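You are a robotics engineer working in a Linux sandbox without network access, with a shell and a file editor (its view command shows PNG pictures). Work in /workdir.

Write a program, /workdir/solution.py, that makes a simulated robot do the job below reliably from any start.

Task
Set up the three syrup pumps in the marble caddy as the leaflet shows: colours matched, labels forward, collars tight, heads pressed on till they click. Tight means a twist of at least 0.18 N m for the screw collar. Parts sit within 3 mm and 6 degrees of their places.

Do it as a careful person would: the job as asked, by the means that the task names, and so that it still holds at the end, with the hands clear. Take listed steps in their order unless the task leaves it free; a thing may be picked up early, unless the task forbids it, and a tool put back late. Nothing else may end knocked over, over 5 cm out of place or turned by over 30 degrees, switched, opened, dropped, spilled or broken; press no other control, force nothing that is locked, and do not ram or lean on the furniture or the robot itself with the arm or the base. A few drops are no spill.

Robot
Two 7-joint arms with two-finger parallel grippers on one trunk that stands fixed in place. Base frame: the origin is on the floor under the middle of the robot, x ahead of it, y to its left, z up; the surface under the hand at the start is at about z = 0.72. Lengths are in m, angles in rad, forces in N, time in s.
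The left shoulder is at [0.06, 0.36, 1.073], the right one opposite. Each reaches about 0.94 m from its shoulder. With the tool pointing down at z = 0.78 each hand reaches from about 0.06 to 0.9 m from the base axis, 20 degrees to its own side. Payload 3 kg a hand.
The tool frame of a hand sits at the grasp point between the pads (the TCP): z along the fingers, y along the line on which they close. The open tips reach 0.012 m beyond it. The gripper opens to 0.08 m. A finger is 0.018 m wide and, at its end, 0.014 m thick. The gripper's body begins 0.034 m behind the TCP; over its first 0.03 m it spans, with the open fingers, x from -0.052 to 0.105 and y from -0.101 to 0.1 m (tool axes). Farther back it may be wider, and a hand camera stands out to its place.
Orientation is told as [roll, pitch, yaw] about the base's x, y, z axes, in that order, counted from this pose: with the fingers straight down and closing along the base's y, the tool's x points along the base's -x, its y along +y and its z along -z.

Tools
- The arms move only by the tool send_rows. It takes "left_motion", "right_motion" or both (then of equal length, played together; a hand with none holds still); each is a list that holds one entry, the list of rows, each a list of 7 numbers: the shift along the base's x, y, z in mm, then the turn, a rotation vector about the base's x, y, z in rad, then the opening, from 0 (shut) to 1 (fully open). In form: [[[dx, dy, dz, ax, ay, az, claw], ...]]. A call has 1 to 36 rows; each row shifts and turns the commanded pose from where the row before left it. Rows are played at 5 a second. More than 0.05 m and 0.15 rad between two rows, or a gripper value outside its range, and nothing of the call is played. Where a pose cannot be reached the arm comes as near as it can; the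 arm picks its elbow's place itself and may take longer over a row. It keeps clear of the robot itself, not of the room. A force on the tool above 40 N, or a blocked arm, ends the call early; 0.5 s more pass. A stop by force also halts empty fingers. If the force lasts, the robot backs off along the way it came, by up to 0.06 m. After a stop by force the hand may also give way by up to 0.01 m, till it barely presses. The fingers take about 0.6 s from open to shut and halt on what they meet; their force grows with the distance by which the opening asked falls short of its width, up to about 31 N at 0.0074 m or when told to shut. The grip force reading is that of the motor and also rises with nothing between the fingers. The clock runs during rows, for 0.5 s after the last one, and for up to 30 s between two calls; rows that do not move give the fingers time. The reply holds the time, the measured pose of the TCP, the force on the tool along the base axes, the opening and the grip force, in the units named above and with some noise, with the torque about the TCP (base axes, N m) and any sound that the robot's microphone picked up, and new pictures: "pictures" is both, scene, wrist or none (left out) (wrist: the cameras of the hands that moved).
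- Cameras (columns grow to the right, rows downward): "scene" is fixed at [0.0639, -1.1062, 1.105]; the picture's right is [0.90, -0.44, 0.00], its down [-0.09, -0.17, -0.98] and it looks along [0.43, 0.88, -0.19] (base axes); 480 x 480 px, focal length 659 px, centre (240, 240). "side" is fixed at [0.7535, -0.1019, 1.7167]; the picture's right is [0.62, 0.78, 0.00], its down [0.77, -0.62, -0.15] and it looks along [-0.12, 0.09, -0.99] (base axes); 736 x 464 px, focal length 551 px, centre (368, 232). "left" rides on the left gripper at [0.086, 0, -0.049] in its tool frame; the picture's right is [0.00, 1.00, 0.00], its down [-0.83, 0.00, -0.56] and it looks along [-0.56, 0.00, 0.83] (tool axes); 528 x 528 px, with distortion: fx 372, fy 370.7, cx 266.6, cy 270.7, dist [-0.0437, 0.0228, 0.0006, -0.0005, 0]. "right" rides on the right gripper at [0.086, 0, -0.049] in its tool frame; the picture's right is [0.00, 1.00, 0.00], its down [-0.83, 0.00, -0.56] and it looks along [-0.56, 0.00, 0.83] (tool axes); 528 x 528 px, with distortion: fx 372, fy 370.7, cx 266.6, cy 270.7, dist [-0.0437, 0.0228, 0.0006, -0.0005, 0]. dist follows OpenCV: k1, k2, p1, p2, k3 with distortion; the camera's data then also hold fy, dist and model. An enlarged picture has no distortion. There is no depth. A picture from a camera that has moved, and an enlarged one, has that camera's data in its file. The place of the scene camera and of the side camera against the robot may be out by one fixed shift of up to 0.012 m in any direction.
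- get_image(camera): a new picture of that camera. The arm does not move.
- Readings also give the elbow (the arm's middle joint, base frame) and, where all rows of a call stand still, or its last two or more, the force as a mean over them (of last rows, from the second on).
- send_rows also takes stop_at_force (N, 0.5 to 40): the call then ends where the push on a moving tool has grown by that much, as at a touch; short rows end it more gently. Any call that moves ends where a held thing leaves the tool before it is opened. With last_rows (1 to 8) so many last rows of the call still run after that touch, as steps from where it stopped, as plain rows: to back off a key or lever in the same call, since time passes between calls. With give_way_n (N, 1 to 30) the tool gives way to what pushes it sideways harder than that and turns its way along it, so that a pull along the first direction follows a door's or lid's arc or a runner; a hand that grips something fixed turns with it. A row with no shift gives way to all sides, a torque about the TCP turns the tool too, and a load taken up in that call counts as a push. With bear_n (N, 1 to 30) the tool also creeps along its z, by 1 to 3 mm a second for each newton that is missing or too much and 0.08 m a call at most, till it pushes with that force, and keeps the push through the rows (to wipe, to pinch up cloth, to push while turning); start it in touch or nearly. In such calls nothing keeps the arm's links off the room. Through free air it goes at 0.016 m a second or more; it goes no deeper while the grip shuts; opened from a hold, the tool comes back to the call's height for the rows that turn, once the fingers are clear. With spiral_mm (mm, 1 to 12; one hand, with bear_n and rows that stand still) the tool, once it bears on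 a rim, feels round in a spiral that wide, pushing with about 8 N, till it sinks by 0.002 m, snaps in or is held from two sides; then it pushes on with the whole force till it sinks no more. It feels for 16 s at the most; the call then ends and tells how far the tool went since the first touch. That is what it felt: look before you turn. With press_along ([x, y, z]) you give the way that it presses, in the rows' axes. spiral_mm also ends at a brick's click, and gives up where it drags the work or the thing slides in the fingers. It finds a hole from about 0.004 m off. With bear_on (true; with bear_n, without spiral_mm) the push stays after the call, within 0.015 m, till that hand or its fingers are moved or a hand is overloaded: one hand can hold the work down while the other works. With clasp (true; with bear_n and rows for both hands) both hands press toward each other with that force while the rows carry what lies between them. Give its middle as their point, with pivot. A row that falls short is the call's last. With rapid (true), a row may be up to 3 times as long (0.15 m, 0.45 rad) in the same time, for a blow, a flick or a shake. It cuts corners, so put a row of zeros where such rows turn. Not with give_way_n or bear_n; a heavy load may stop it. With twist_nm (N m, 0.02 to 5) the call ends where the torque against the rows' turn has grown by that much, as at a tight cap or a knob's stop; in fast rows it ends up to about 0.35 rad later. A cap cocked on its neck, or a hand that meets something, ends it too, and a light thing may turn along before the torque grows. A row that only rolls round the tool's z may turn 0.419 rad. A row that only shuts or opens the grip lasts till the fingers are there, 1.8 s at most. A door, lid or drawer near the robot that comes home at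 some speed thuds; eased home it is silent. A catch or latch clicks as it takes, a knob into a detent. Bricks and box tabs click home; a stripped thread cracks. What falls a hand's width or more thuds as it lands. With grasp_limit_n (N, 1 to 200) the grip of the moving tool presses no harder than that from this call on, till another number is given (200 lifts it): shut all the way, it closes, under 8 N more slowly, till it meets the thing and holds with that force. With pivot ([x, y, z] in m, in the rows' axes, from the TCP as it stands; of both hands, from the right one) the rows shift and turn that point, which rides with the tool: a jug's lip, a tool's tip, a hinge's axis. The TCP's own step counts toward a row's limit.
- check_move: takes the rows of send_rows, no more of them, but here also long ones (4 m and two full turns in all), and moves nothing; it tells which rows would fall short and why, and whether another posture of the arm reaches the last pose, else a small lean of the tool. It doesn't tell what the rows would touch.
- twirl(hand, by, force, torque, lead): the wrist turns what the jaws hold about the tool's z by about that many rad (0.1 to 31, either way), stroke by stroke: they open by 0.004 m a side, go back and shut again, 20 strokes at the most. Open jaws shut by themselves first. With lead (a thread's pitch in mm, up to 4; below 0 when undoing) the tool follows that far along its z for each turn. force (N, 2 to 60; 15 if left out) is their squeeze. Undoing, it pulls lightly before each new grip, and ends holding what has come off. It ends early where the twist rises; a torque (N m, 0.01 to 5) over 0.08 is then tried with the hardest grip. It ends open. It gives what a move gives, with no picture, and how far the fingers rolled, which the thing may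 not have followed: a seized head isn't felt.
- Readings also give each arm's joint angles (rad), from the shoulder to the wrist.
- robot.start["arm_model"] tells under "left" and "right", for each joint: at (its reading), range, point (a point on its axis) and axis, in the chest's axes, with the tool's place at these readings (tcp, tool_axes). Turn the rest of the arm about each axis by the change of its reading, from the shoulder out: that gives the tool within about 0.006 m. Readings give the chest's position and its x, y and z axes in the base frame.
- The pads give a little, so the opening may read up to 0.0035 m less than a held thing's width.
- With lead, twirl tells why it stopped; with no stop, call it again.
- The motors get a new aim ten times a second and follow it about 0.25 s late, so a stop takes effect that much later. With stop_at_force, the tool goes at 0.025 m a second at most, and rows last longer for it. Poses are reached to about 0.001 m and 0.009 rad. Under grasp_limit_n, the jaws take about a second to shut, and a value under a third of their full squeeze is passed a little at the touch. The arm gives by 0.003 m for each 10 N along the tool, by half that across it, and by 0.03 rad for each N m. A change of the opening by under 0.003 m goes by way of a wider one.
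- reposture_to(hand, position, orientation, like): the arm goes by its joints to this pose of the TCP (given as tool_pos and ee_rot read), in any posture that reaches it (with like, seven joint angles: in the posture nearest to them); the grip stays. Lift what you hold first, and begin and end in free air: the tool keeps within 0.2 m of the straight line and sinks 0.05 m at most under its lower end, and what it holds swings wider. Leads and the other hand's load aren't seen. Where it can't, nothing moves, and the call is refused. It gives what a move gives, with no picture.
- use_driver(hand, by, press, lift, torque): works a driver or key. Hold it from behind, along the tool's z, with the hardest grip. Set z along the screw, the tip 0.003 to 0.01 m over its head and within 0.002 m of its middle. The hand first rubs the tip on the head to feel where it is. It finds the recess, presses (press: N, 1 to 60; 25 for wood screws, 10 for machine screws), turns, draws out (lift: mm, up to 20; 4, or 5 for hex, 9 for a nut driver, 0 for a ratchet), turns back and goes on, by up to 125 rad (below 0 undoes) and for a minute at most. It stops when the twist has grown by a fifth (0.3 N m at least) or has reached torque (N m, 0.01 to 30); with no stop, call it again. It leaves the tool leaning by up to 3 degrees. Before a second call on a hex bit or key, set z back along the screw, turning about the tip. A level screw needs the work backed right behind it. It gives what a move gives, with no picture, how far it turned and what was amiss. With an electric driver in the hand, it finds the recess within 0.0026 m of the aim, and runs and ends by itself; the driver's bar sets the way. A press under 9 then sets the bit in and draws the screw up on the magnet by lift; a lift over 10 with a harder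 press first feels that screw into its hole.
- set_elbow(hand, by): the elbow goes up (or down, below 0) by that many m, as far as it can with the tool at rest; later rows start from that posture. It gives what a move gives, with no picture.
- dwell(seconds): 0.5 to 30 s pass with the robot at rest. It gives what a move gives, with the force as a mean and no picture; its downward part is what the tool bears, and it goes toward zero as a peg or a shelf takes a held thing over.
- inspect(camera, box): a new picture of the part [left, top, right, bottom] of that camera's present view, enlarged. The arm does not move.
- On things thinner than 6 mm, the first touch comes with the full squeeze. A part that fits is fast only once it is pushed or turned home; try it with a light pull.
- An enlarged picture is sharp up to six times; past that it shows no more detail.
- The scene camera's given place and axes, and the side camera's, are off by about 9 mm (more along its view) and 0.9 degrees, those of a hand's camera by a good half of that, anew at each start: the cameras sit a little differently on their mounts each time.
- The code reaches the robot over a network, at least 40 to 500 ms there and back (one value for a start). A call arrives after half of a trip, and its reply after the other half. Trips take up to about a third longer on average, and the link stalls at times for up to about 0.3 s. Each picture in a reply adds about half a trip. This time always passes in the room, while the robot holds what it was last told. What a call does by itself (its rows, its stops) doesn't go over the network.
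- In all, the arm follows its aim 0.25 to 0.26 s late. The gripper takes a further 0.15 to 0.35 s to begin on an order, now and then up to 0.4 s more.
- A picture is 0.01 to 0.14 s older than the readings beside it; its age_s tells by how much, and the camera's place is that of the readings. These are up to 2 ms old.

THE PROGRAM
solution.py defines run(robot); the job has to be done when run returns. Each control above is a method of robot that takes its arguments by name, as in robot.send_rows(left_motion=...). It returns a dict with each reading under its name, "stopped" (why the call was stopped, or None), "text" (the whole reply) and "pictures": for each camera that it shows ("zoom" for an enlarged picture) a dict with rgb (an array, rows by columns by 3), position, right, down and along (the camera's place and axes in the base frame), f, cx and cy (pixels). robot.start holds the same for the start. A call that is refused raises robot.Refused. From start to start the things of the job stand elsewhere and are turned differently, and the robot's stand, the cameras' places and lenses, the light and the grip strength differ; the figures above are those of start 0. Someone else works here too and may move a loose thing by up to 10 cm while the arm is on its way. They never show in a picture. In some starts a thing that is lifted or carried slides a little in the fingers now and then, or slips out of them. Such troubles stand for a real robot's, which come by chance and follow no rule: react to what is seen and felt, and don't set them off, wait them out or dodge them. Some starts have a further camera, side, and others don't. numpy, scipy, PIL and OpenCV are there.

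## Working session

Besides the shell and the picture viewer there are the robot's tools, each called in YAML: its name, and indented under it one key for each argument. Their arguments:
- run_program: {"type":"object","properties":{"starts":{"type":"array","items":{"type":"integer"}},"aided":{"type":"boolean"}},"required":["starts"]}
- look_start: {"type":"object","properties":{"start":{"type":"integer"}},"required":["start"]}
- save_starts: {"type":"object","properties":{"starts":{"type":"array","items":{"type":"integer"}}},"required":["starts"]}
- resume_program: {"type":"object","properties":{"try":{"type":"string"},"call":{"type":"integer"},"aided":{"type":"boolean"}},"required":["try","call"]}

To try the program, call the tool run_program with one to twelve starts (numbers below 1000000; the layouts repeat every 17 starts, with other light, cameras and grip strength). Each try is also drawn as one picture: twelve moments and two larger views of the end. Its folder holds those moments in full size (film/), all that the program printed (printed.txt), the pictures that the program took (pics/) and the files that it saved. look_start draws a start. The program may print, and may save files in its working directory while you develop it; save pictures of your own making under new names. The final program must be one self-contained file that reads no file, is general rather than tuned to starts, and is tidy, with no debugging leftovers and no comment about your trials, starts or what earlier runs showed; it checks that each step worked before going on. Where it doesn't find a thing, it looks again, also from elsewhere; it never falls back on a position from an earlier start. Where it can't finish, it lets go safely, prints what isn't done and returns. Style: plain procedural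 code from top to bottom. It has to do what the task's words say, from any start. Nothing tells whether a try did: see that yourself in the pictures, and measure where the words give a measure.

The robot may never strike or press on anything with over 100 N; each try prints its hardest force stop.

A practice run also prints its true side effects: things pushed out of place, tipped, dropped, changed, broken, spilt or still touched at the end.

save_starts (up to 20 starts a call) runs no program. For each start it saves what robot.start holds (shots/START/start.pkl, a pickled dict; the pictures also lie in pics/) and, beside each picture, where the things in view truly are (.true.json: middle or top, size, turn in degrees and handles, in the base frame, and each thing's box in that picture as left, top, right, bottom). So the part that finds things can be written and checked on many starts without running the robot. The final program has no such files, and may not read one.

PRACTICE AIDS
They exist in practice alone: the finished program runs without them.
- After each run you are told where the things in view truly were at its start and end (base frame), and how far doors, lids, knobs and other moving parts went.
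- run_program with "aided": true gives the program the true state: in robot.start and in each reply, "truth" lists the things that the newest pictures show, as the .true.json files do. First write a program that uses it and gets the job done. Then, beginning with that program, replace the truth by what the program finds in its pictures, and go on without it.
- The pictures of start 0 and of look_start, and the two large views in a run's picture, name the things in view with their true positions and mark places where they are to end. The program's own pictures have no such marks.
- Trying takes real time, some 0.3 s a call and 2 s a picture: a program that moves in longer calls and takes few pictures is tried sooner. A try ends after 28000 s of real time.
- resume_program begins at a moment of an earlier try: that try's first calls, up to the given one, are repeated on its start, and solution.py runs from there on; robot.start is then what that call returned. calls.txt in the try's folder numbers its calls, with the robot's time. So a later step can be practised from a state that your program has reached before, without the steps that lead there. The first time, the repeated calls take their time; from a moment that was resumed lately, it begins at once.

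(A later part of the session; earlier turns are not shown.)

View /workdir/tmp/m_side_0.png

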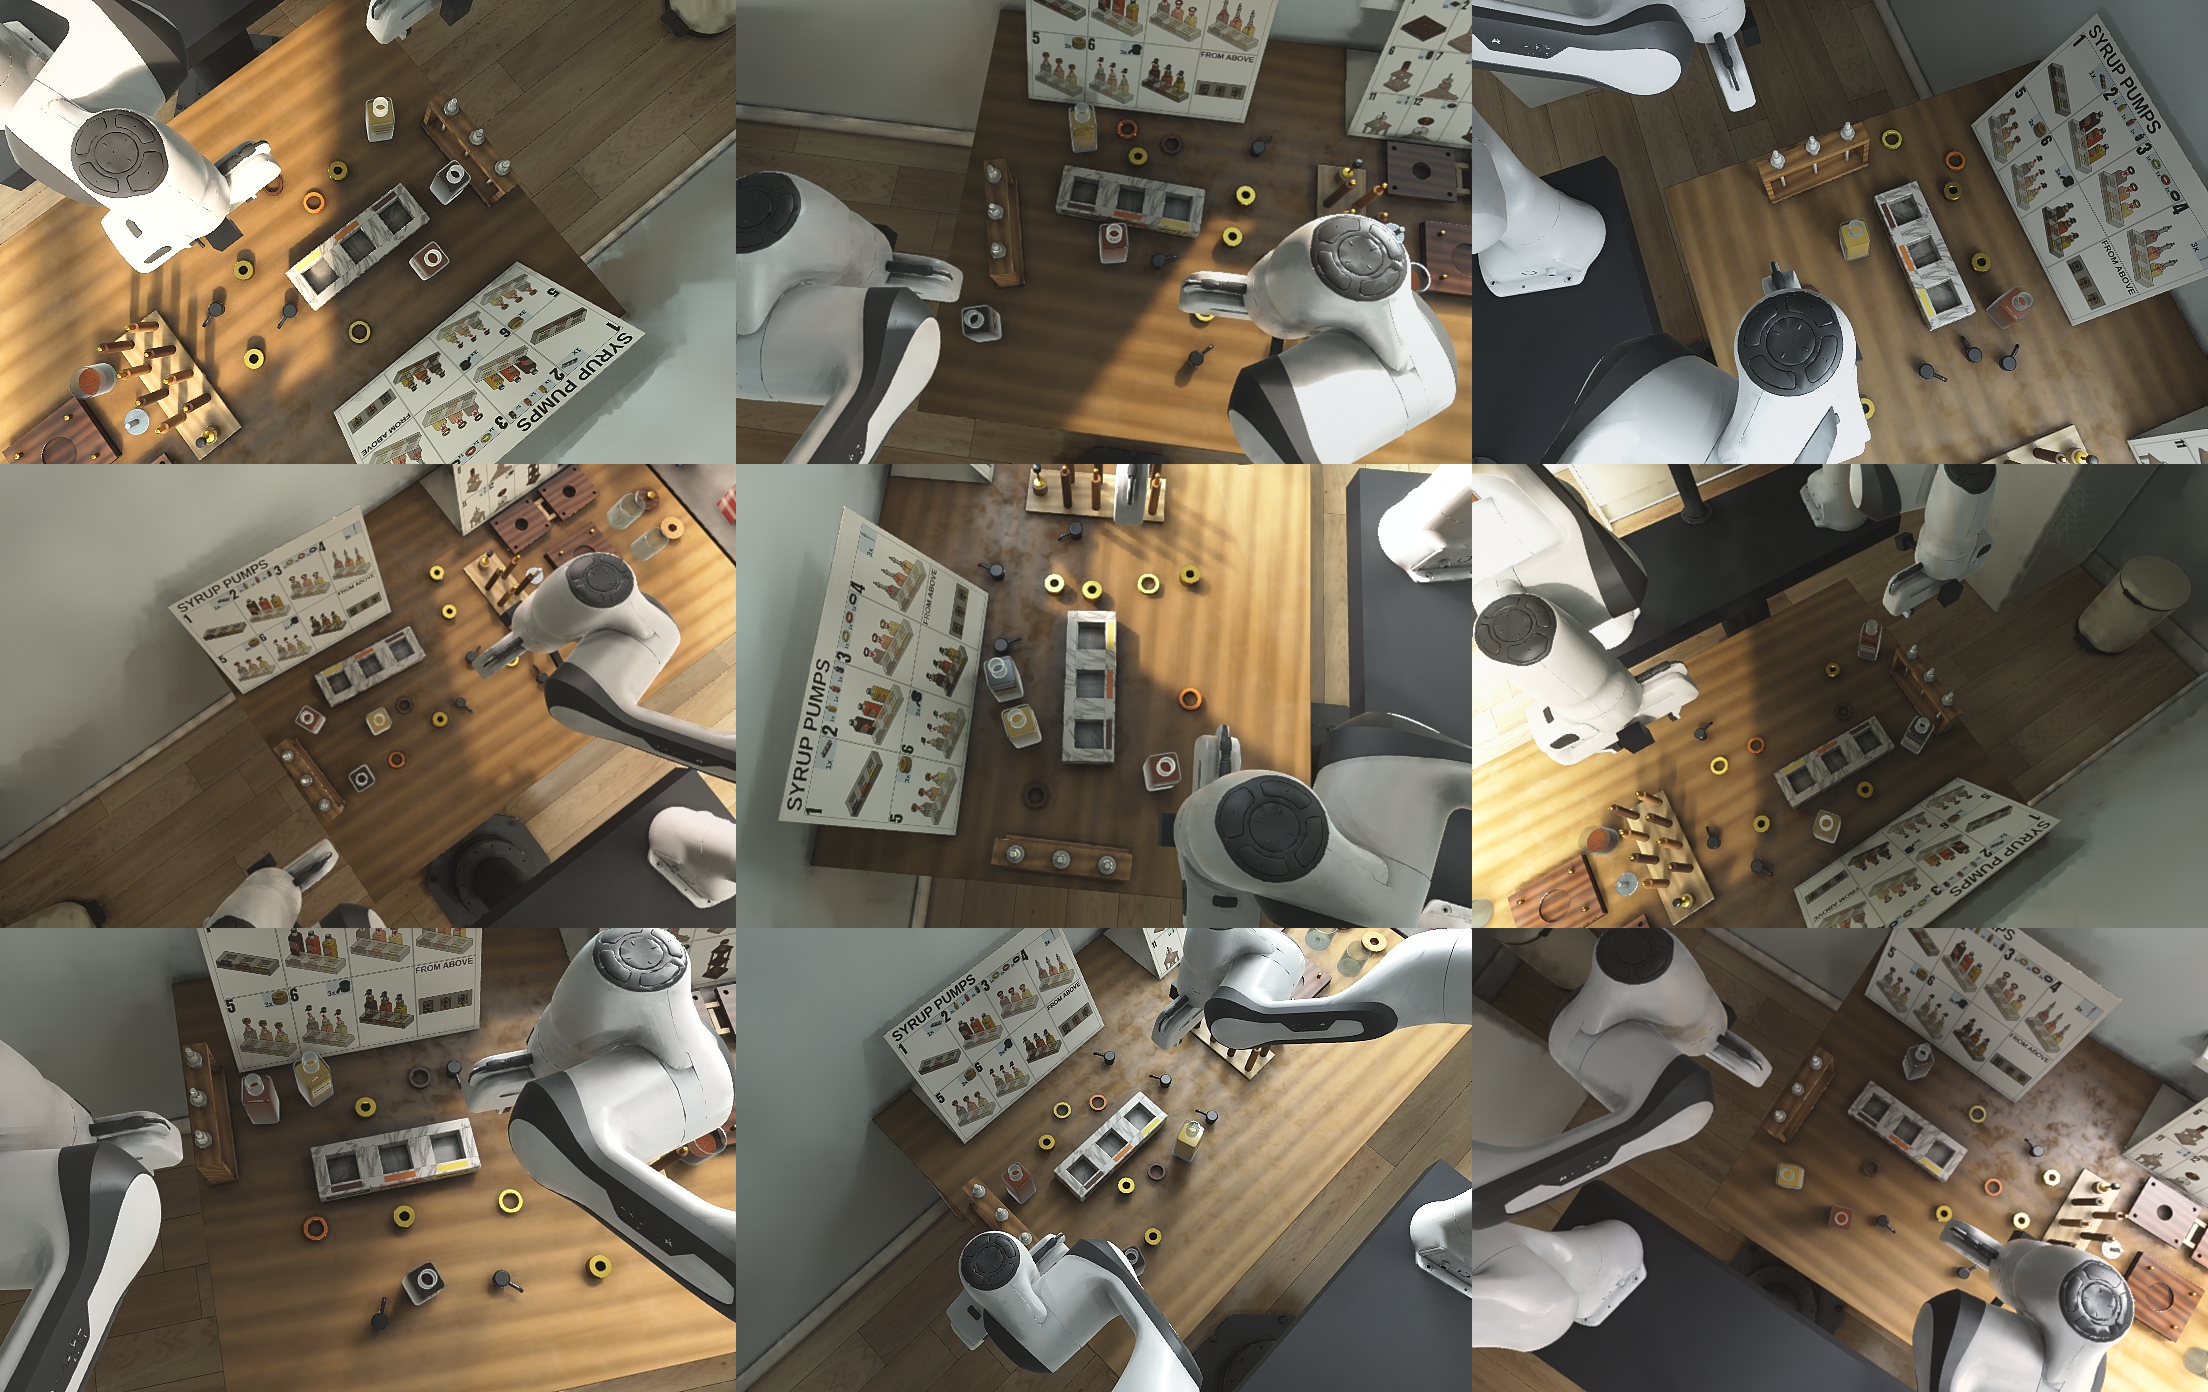

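View /workdir/tmp/m_side_1.png

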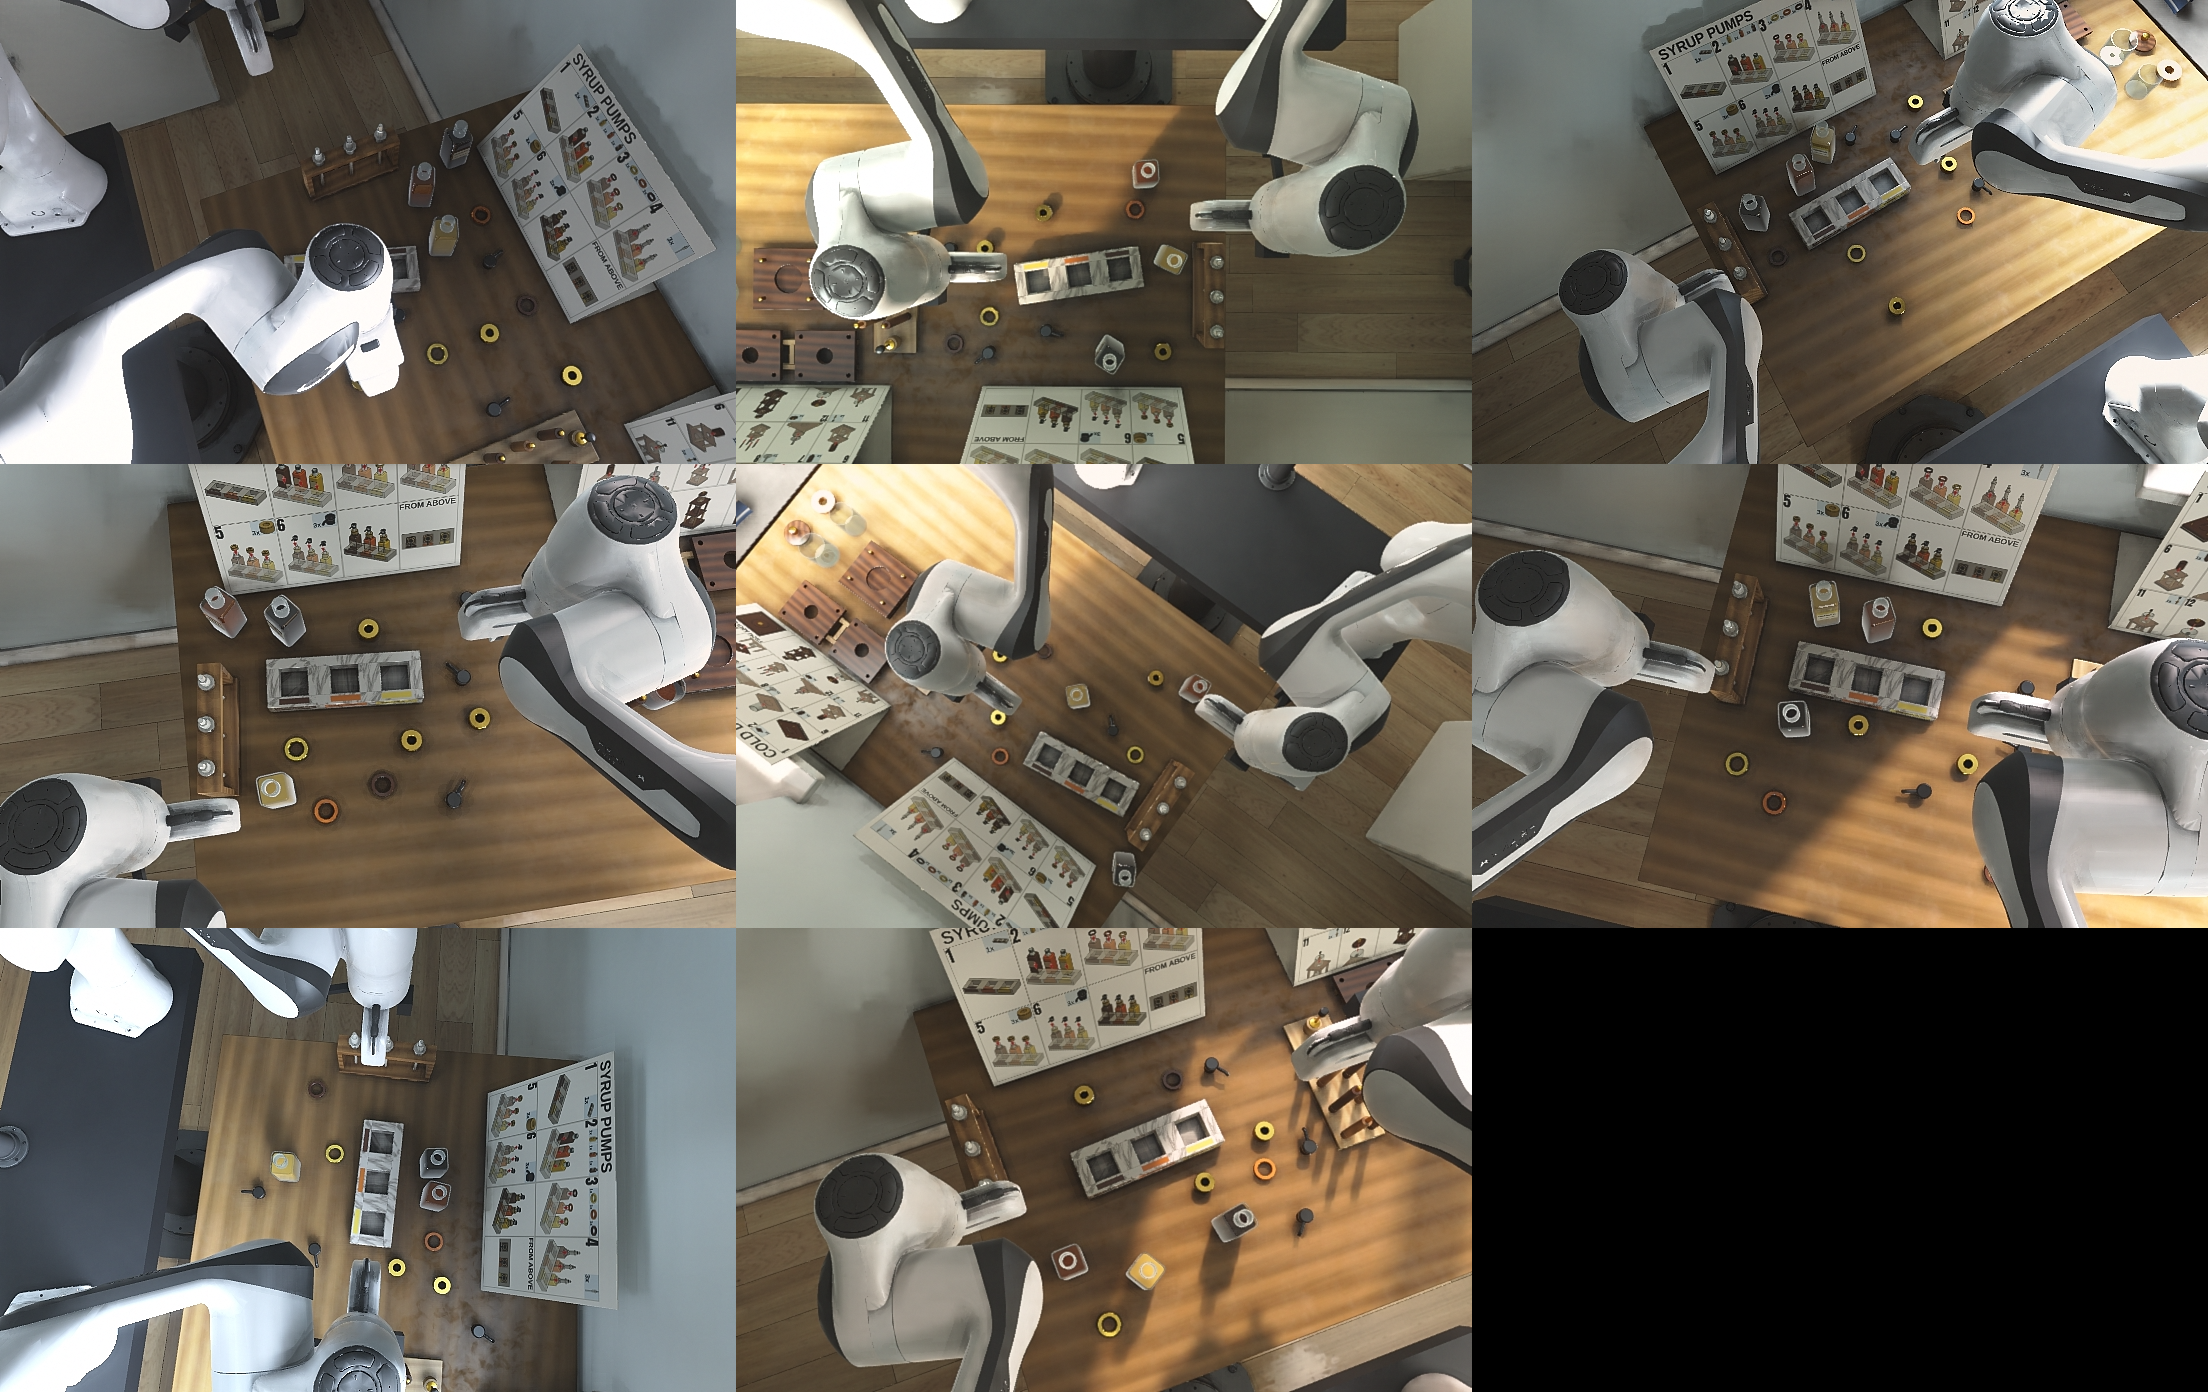

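View /workdir/tmp/m_scene_0.png

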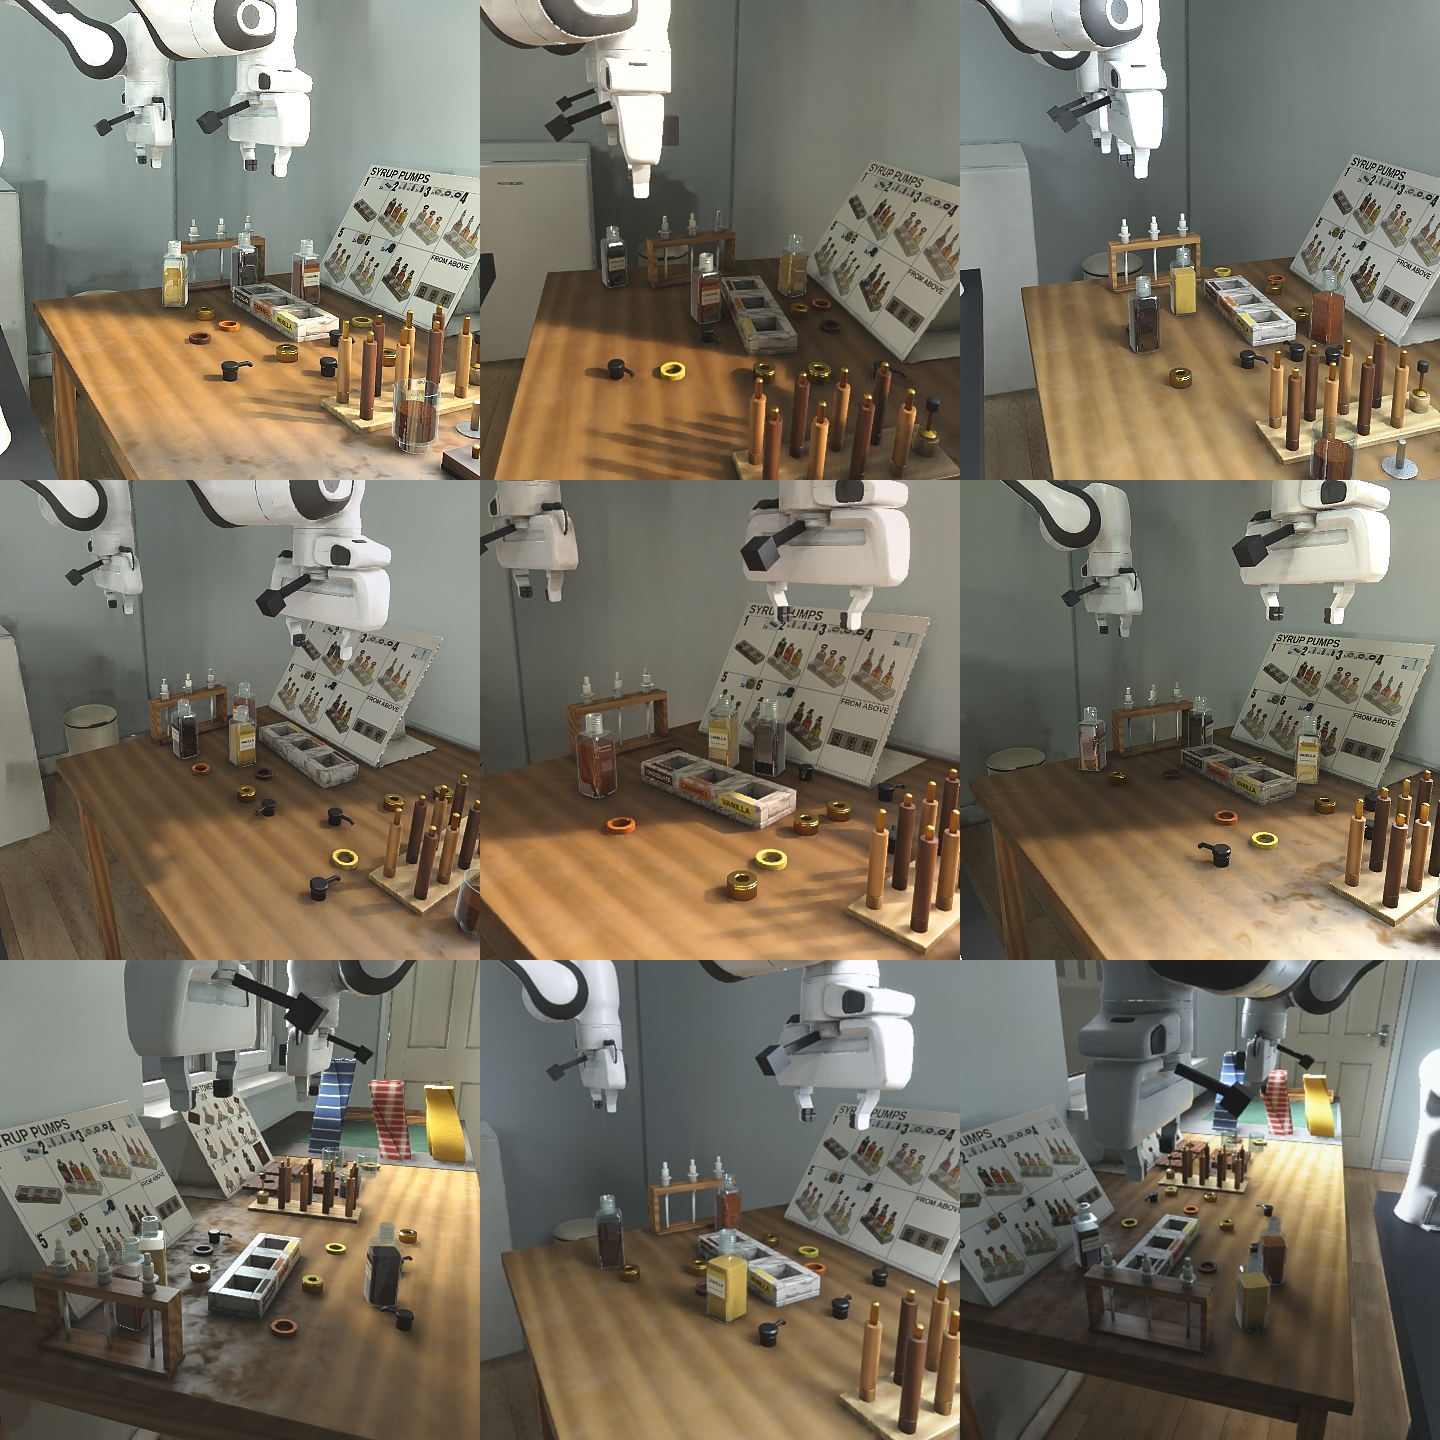

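```bash
cd /workdir; cat > tmp/base.py <<'E'
import numpy as np, cv2, pickle
from scipy.spatial.transform import Rotation as Rot
R0 = np.diag([-1.0, 1.0, -1.0])
def pose(r, hand):
    return np.array(r[hand+'_tool_pos'], float), Rot.from_euler('xyz', r[hand+'_ee_rot']).as_matrix()
class S: pass
def init(robot):
    S.robot = robot; S.cmd = {}
    for h in ('left','right'):
        p, R = pose(robot.start, h); S.cmd[h] = [p, R, 1.0]
def go(hand, p=None, rpy=None, claw=None, step=0.045, **kw):
    p0, Ra, c0 = S.cmd[hand]
    p = p0 if p is None else np.array(p, float)
    Rb = Ra if rpy is None else Rot.from_euler('xyz', rpy).as_matrix()
    c = c0 if claw is None else claw
    rv = Rot.from_matrix(Rb @ Ra.T).as_rotvec()
    n = int(max(1, np.ceil(np.linalg.norm(p-p0)/step), np.ceil(np.linalg.norm(rv)/0.14)))
    row = list((p-p0)/n*1000)+list(rv/n)+[c]
    while n>0:
        k=min(n,36); n-=k
        r = S.robot.send_rows(**{hand+'_motion': [[[float(v) for v in row]]*k]}, **kw)
    S.cmd[hand] = [p, Rb, c]
    print(hand, p, rpy, '->', r[hand+'_tool_pos'], r[hand+'_ee_rot'], r['stopped'], r['t'])
    return r
E
cat tmp/base.py > solution.py; cat >> solution.py <<'E'
def run(robot):
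    init(robot)
    r=go('right', [0.70,-0.02,1.03],[0,-0.45,0], pictures='wrist')
    print(r['text'])
    print(r.keys())
    for box in ([0,0,264,264],[264,0,528,264],[0,200,264,464],[264,200,528,464],[132,100,396,364]):
        z=robot.inspect(camera='right', box=box)
        print({k:(v if k!='rgb' else v.shape) for k,v in z['pictures']['zoom'].items()}, z.get('t'))
    print(z['text'])
    go('right', [0.60,-0.02,0.95],[0,0,0], pictures='wrist')
    go('right', [0.60,-0.02,0.98],[0,0.59,0], pictures='wrist')
    go('right', [0.56,-0.27,0.82],[0,0,0], pictures='wrist')
    z=robot.inspect(camera='right', box=[100,100,428,428])
    go('left', [0.6,0.23,0.96],[0,0,0], pictures='wrist')
    z=robot.inspect(camera='left', box=[100,100,428,428])
    z=robot.inspect(camera='scene', box=[150,200,330,380])
    z=robot.inspect(camera='scene', box=[180,205,270,295])
E
```

```text
(no output)
```

run_program:
  starts: [0]

```text
start 0: the program ran to its end; ended at 15 s after 14 calls; force stops 0; side effects: none; picture: runs/002_start0/film.png
truly, at the start (base frame, m): marble syrup caddy middle [0.655, -0.055, 0.737], turned -90.0 degrees; square chocolate bottle middle [0.67, 0.138, 0.784], turned 92.0 degrees; brown neck ring middle [0.467, -0.108, 0.724], turned -105.0 degrees; syrup pump middle [0.58, 0.203, 0.801], turned -90.0 degrees; square caramel bottle middle [0.754, 0.022, 0.784], turned 0.0 degrees; orange neck ring middle [0.54, -0.068, 0.724], turned -141.0 degrees; syrup pump middle [0.645, 0.203, 0.801], turned -90.0 degrees; square vanilla bottle middle [0.503, 0.114, 0.784], turned 60.0 degrees; yellow neck ring middle [0.775, -0.147, 0.724], turned 0.0 degrees; syrup pump middle [0.71, 0.203, 0.801], turned -90.0 degrees;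 screw collar middle [0.697, -0.318, 0.729], turned -134.0 degrees; pump head middle [0.591, -0.331, 0.732], turned 15.0 degrees; screw collar middle [0.561, -0.241, 0.729], turned -19.0 degrees; pump head middle [0.459, -0.273, 0.732], turned 94.0 degrees; screw collar middle [0.522, 0.002, 0.729], turned -136.0 degrees; pump head middle [0.673, -0.231, 0.732], turned 18.0 degrees
truly, at the end (base frame, m): marble syrup caddy middle [0.655, -0.055, 0.737], turned -90.0 degrees; square chocolate bottle middle [0.67, 0.138, 0.784], turned 92.0 degrees; brown neck ring middle [0.467, -0.108, 0.724], turned -105.0 degrees; syrup pump middle [0.58, 0.203, 0.801], turned -90.0 degrees; square caramel bottle middle [0.754, 0.022, 0.784], turned 0.0 degrees; orange neck ring middle [0.54, -0.068, 0.724], turned -141.0 degrees; syrup pump middle [0.645, 0.203, 0.801], turned -90.0 degrees; square vanilla bottle middle [0.503, 0.114, 0.784], turned 60.0 degrees; yellow neck ring middle [0.775, -0.147, 0.724], turned 0.0 degrees; syrup pump middle [0.71, 0.203, 0.801], turned -90.0 degrees; screw collar middle [0.697, -0.318, 0.729], turned -134.0 degrees; pump head middle [0.591, -0.331, 0.732], turned 15.0 degrees; screw collar middle [0.561, -0.241, 0.729], turned -19.0 degrees; pump head middle [0.459, -0.273, 0.732], turned 94.0 degrees; screw collar middle [0.522, 0.002, 0.729], turned -136.0 degrees; pump head middle [0.673, -0.231, 0.732], turned 18.0 degrees
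.02]
right_gripper_width: 0.0798
right_grasp_force: 0.1
right_joint angles: [0.445, 0.408, 0.079, 1.742, -0.421, 0.639, 0.806]
right_elbow: [0.2405, -0.2688, 1.3272]
right joints allow a turn about the tool's z of: [2.094, -4.712]
chest position: [-0.0002, -0.0, 1.0729]
chest axes: [[1.0, 0.0, 0.0001], [0.0, 1.0, 0.0], [-0.0001, 0.0, 1.0]]
dict_keys(['stopped', 'text', 't', 'left_tool_pos', 'left_ee_rot', 'left_force', 'left_ft_torque', 'left_gripper_width', 'left_grasp_force', 'left_joint angles', 'left_elbow', 'right_tool_pos', 'right_ee_rot', 'right_force', 'right_ft_torque', 'right_gripper_width', 'right_grasp_force', 'right_joint angles', 'right_elbow', "right joints allow a turn about the tool's z of", 'chest position', 'chest axes', 'pictures'])
{'position': array([ 0.6012, -0.0195,  1.0341]), 'right': array([ 1.0e-04,  1.0e+00, -1.7e-03]), 'down': array([0.5001, 0.0014, 0.866 ]), 'along': array([ 0.866 , -0.0009, -0.5001]), 'f': 724.9, 'cx': 531.4, 'cy': 540.9, 'age_s': 0.044, 'rgb': (528, 528, 3)} None
{'position': array([ 0.6013, -0.0196,  1.0342]), 'right': array([ 2.0e-04,  1.0e+00, -1.6e-03]), 'down': array([0.4999, 0.0013, 0.8661]), 'along': array([ 0.8661, -0.001 , -0.4999]), 'f': 724.2, 'cx': 6.0, 'cy': 540.9, 'age_s': 0.041, 'rgb': (528, 528, 3)} None
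{'position': array([ 0.6013, -0.0196,  1.0343]), 'right': array([ 2.0e-04,  1.0e+00, -1.7e-03]), 'down': array([0.4999, 0.0013, 0.8661]), 'along': array([ 0.8661, -0.001 , -0.4999]), 'f': 727.9, 'cx': 532.2, 'cy': 141.3, 'age_s': 0.038, 'rgb': (528, 528, 3)} None
{'position': array([ 0.6013, -0.0196,  1.0342]), 'right': array([ 2.0e-04,  1.0e+00, -1.7e-03]), 'down': array([0.5   , 0.0013, 0.8661]), 'along': array([ 0.8661, -0.001 , -0.5   ]), 'f': 727.0, 'cx': 5.5, 'cy': 141.3, 'age_s': 0.032, 'rgb': (528, 528, 3)} None
{'position': array([ 0.6013, -0.0196,  1.0342]), 'right': array([ 2.0e-04,  1.0e+00, -1.7e-03]), 'down': array([0.5   , 0.0013, 0.8661]), 'along': array([ 0.8661, -0.001 , -0.5   ]), 'f': 732.9, 'cx': 268.9, 'cy': 342.1, 'age_s': 0.036, 'rgb': (528, 528, 3)} None
1.97 times; it has an f, cx and cy of its own
right [ 0.6  -0.02  0.95] [0, 0, 0] -> [0.5988, -0.0198, 0.9481] [0.001, 0.0, 0.002] None 6.6
right [ 0.6  -0.02  0.98] [0, 0.59, 0] -> [0.6005, -0.0188, 0.9796] [-0.002, 0.588, 0.0] None 8.7
right [ 0.56 -0.27  0.82] [0, 0, 0] -> [0.5611, -0.2686, 0.8216] [0.0, 0.004, 0.002] None 11.1
left [0.6  0.23 0.96] [0, 0, 0] -> [0.6006, 0.2303, 0.9614] [0.0, 0.003, 0.0] None 13.3
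```

```bash
cd /workdir; ls runs/002_start0 runs/002_start0/pics; cat runs/002_start0/calls.txt; cat > tmp/mont.py <<'E'
import sys
from PIL import Image, ImageDraw
out=sys.argv[1]; cols=int(sys.argv[2]); size=int(sys.argv[3]); fs=sys.argv[4:]
rows=(len(fs)+cols-1)//cols
M=Image.new('RGB',(cols*size,rows*size))
for k,f in enumerate(fs):
    i=Image.open(f).convert('RGB'); s=size/max(i.size); i=i.resize((int(i.size[0]*s),int(i.size[1]*s)),Image.LANCZOS)
    ImageDraw.Draw(i).text((3,3),f.split('/')[-1],fill=(255,0,255))
    M.paste(i,((k%cols)*size,(k//cols)*size))
M.save(out)
E
python3 tmp/mont.py tmp/a.png 3 528 $(ls runs/002_start0/pics/*.png | grep -v 000_ | head -6);python3 tmp/mont.py tmp/b.png 3 528 $(ls runs/002_start0/pics/*.png | grep -v 000_ | tail -n +7)
```

```text
runs/002_start0:
calls.txt
film
film.png
pics
printed.txt
solution.py

runs/002_start0/pics:
000_left.json
000_left.png
000_right.json
000_right.png
000_scene.json
000_scene.png
000_side.json
000_side.png
001_right.json
001_right.png
002_zoom.json
002_zoom.png
003_zoom.json
003_zoom.png
004_zoom.json
004_zoom.png
005_zoom.json
005_zoom.png
006_zoom.json
006_zoom.png
007_right.json
007_right.png
009_right.json
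009_right.png
010_right.json
010_right.png
011_zoom.json
011_zoom.png
012_left.json
012_left.png
014_zoom.json
014_zoom.png
015_zoom.json
015_zoom.png
016_zoom.json
016_zoom.png
1 2.0 s send_rows
2 2.5 s inspect
3 3.1 s inspect
4 3.6 s inspect
5 4.2 s inspect
6 4.7 s inspect
7 6.6 s send_rows
8 8.7 s send_rows
9 11.1 s send_rows
10 11.6 s inspect
11 13.3 s send_rows
12 13.8 s inspect
13 14.4 s inspect
14 15.0 s inspect
```

View /workdir/tmp/a.png

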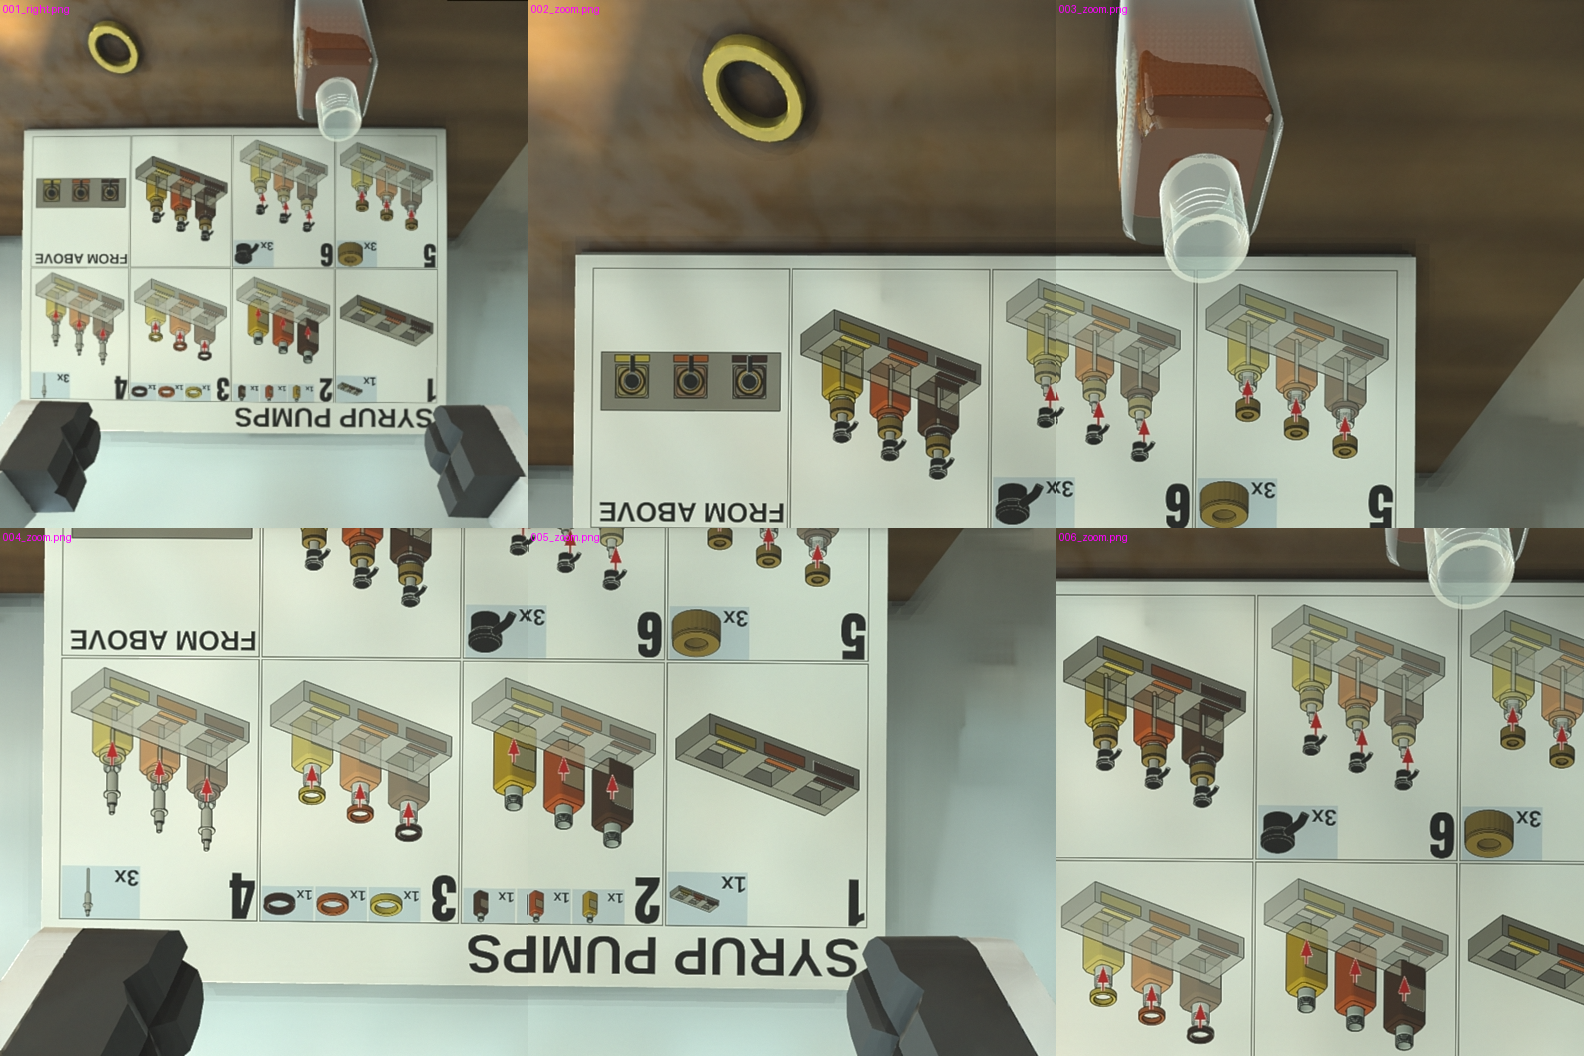

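View /workdir/tmp/b.png

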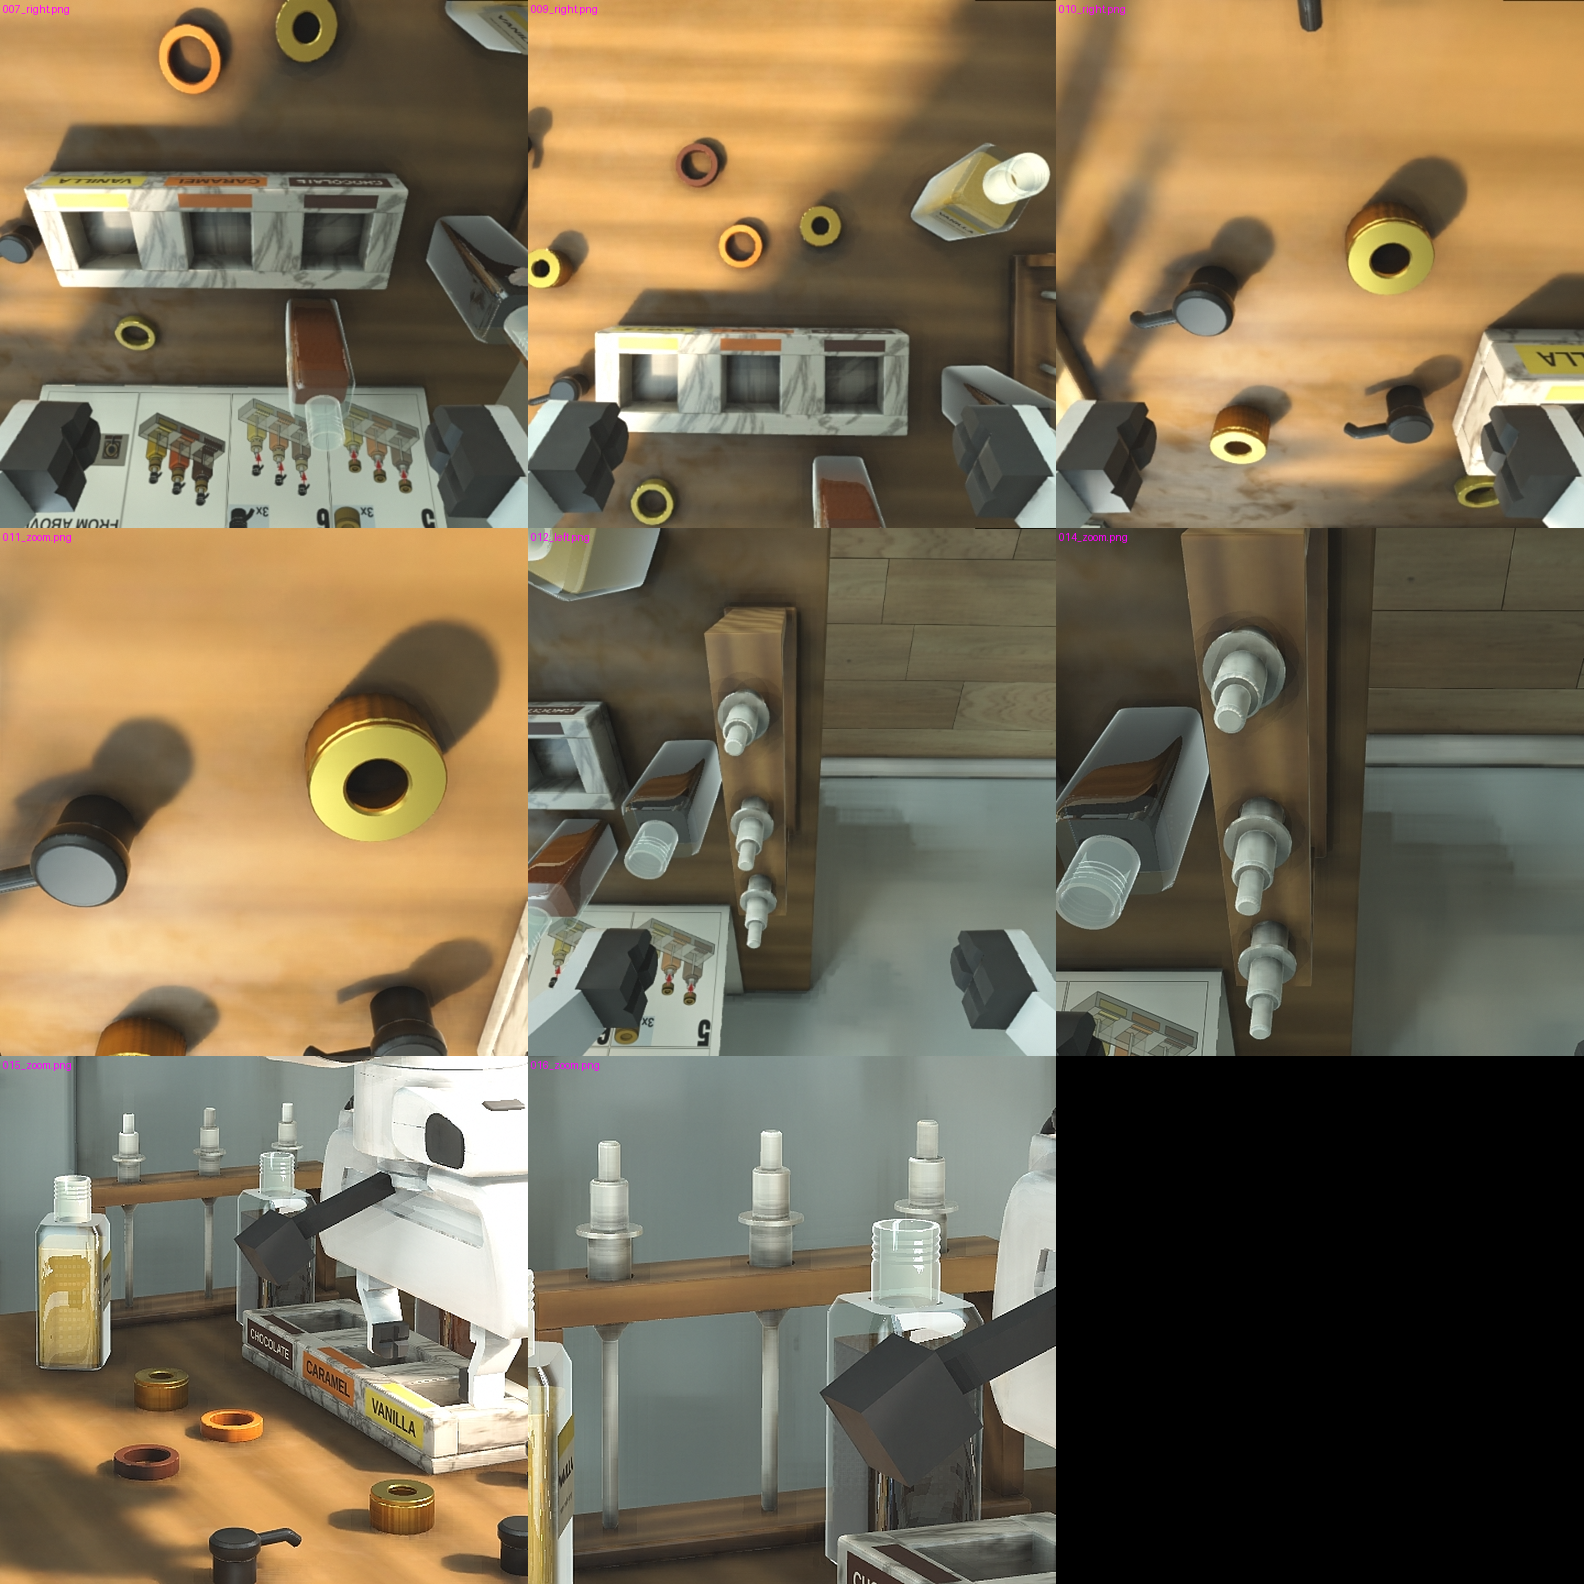

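look_start:
  start: 3

```text
t: 0.0
left_tool_pos: [0.546, 0.3426, 1.0341]
left_ee_rot: [0.0, 0.0, 0.0]
left_force: [0.1, -1.0, 0.6]
left_ft_torque: [0.0, 0.01, 0.04]
left_gripper_width: 0.0799
left_grasp_force: 0.1
left_joint angles: [0.014, -0.14, 0.021, 2.33, 0.003, 0.949, 0.033]
left_elbow: [0.0991, 0.3594, 1.3964]
right_tool_pos: [0.6368, -0.2093, 1.0381]
right_ee_rot: [0.0, 0.0, 0.0]
right_force: [-0.4, 0.6, 0.8]
right_ft_torque: [-0.01, -0.03, -0.01]
right_gripper_width: 0.08
right_grasp_force: 0.1
right_joint angles: [0.173, 0.175, 0.089, 1.932, -0.017, 1.035, 0.267]
right_elbow: [0.1979, -0.3283, 1.371]
chest position: [0.0, -0.0001, 1.073]
chest axes: [[1.0, 0.0, 0.0], [0.0, 1.0, 0.0], [0.0, 0.0, 1.0]]
pictures: runs/003_start3/pics/000_scene.png, runs/003_start3/pics/000_right.png, runs/003_start3/pics/000_left.png, runs/003_start3/pics/000_side.png
```

```bash
cd /workdir; ls -la --time-style=full-iso runs/002_start0 runs/002_start0/film | head -30; cat > tmp/truth.py <<'E'
import json,glob,numpy as np
def truth(s):
    T={}
    for f in glob.glob(f'/workdir/shots/{s%17}/pics/*.true.json'):
        for t in json.load(open(f))['things']:
            T[(t['name'],tuple(t['centre']))]=t
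    return [T[k] for k in sorted(T)]
E
cat > tmp/r.py <<'E'
from truth import *
for s in range(17):
    out=[]
    for t in truth(s):
        c=np.array(t['centre'][:2]); d=min(np.hypot(*(c-[.06,.36])),np.hypot(*(c-[.06,-.36])))
        if d>0.775: out.append(f"{t['name'][-14:]} {d:.3f}")
    print(s,out)
E
python3 tmp/r.py
```

```text
runs/002_start0:
total 856
drwxr-xr-x 4 agent agent   4096 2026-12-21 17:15:58.411024276 +0000 .
drwxr-xr-x 4 agent agent   4096 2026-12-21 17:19:26.091031434 +0000 ..
-rw-r--r-- 1 agent agent    245 1970-01-01 00:00:00.000000000 +0000 calls.txt
drwxr-xr-x 2 agent agent   4096 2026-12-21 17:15:58.391024276 +0000 film
-rw-r--r-- 1 agent agent 846629 1970-01-01 00:00:00.000000000 +0000 film.png
drwxr-xr-x 2 agent agent   4096 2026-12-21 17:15:51.923324962 +0000 pics
-rw-r--r-- 1 agent agent   3034 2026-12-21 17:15:49.839023981 +0000 printed.txt
-rw-r--r-- 1 agent agent   1972 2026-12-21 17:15:33.740565762 +0000 solution.py

runs/002_start0/film:
total 2416
drwxr-xr-x 2 agent agent   4096 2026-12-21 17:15:58.391024276 +0000 .
drwxr-xr-x 4 agent agent   4096 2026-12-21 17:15:58.411024276 +0000 ..
-rw-r--r-- 1 agent agent 220145 1970-01-01 00:00:00.000000000 +0000 00_0s.png
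-rw-r--r-- 1 agent agent 220145 1970-01-01 00:00:00.000000000 +0000 01_0s.png
-rw-r--r-- 1 agent agent 199423 1970-01-01 00:00:00.000000000 +0000 02_7s.png
-rw-r--r-- 1 agent agent 199423 1970-01-01 00:00:00.000000000 +0000 03_7s.png
-rw-r--r-- 1 agent agent 199423 1970-01-01 00:00:00.000000000 +0000 04_7s.png
-rw-r--r-- 1 agent agent 199423 1970-01-01 00:00:00.000000000 +0000 05_7s.png
-rw-r--r-- 1 agent agent 193584 1970-01-01 00:00:00.000000000 +0000 06_14s.png
-rw-r--r-- 1 agent agent 193584 1970-01-01 00:00:00.000000000 +0000 07_14s.png
-rw-r--r-- 1 agent agent 193584 1970-01-01 00:00:00.000000000 +0000 08_14s.png
-rw-r--r-- 1 agent agent 193584 1970-01-01 00:00:00.000000000 +0000 09_14s.png
-rw-r--r-- 1 agent agent 212998 1970-01-01 00:00:00.000000000 +0000 10_15s.png
-rw-r--r-- 1 agent agent 212998 1970-01-01 00:00:00.000000000 +0000 11_15s.png
0 []
1 ['rown neck ring 0.842', 'ange neck ring 0.832', 'pump head 0.817', 'screw collar 0.785', 'vanilla bottle 0.779']
2 []
3 ['le syrup caddy 0.820', 'screw collar 0.846']
4 ['ocolate bottle 0.783']
5 []
6 ['rown neck ring 0.795', 'screw collar 0.794', 'caramel bottle 0.796', 'vanilla bottle 0.845', 'syrup pump 0.830']
7 ['pump head 0.804', 'llow neck ring 0.831']
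8 ['ocolate bottle 0.779']
9 ['rown neck ring 0.790', 'ange neck ring 0.853', 'pump head 0.799', 'screw collar 0.786', 'ocolate bottle 0.805']
10 ['pump head 0.776', 'screw collar 0.796', 'ocolate bottle 0.835']
11 ['pump head 0.793', 'caramel bottle 0.804', 'vanilla bottle 0.812']
12 []
13 ['pump head 0.818']
14 []
15 ['pump head 0.794']
16 ['screw collar 0.793']
```

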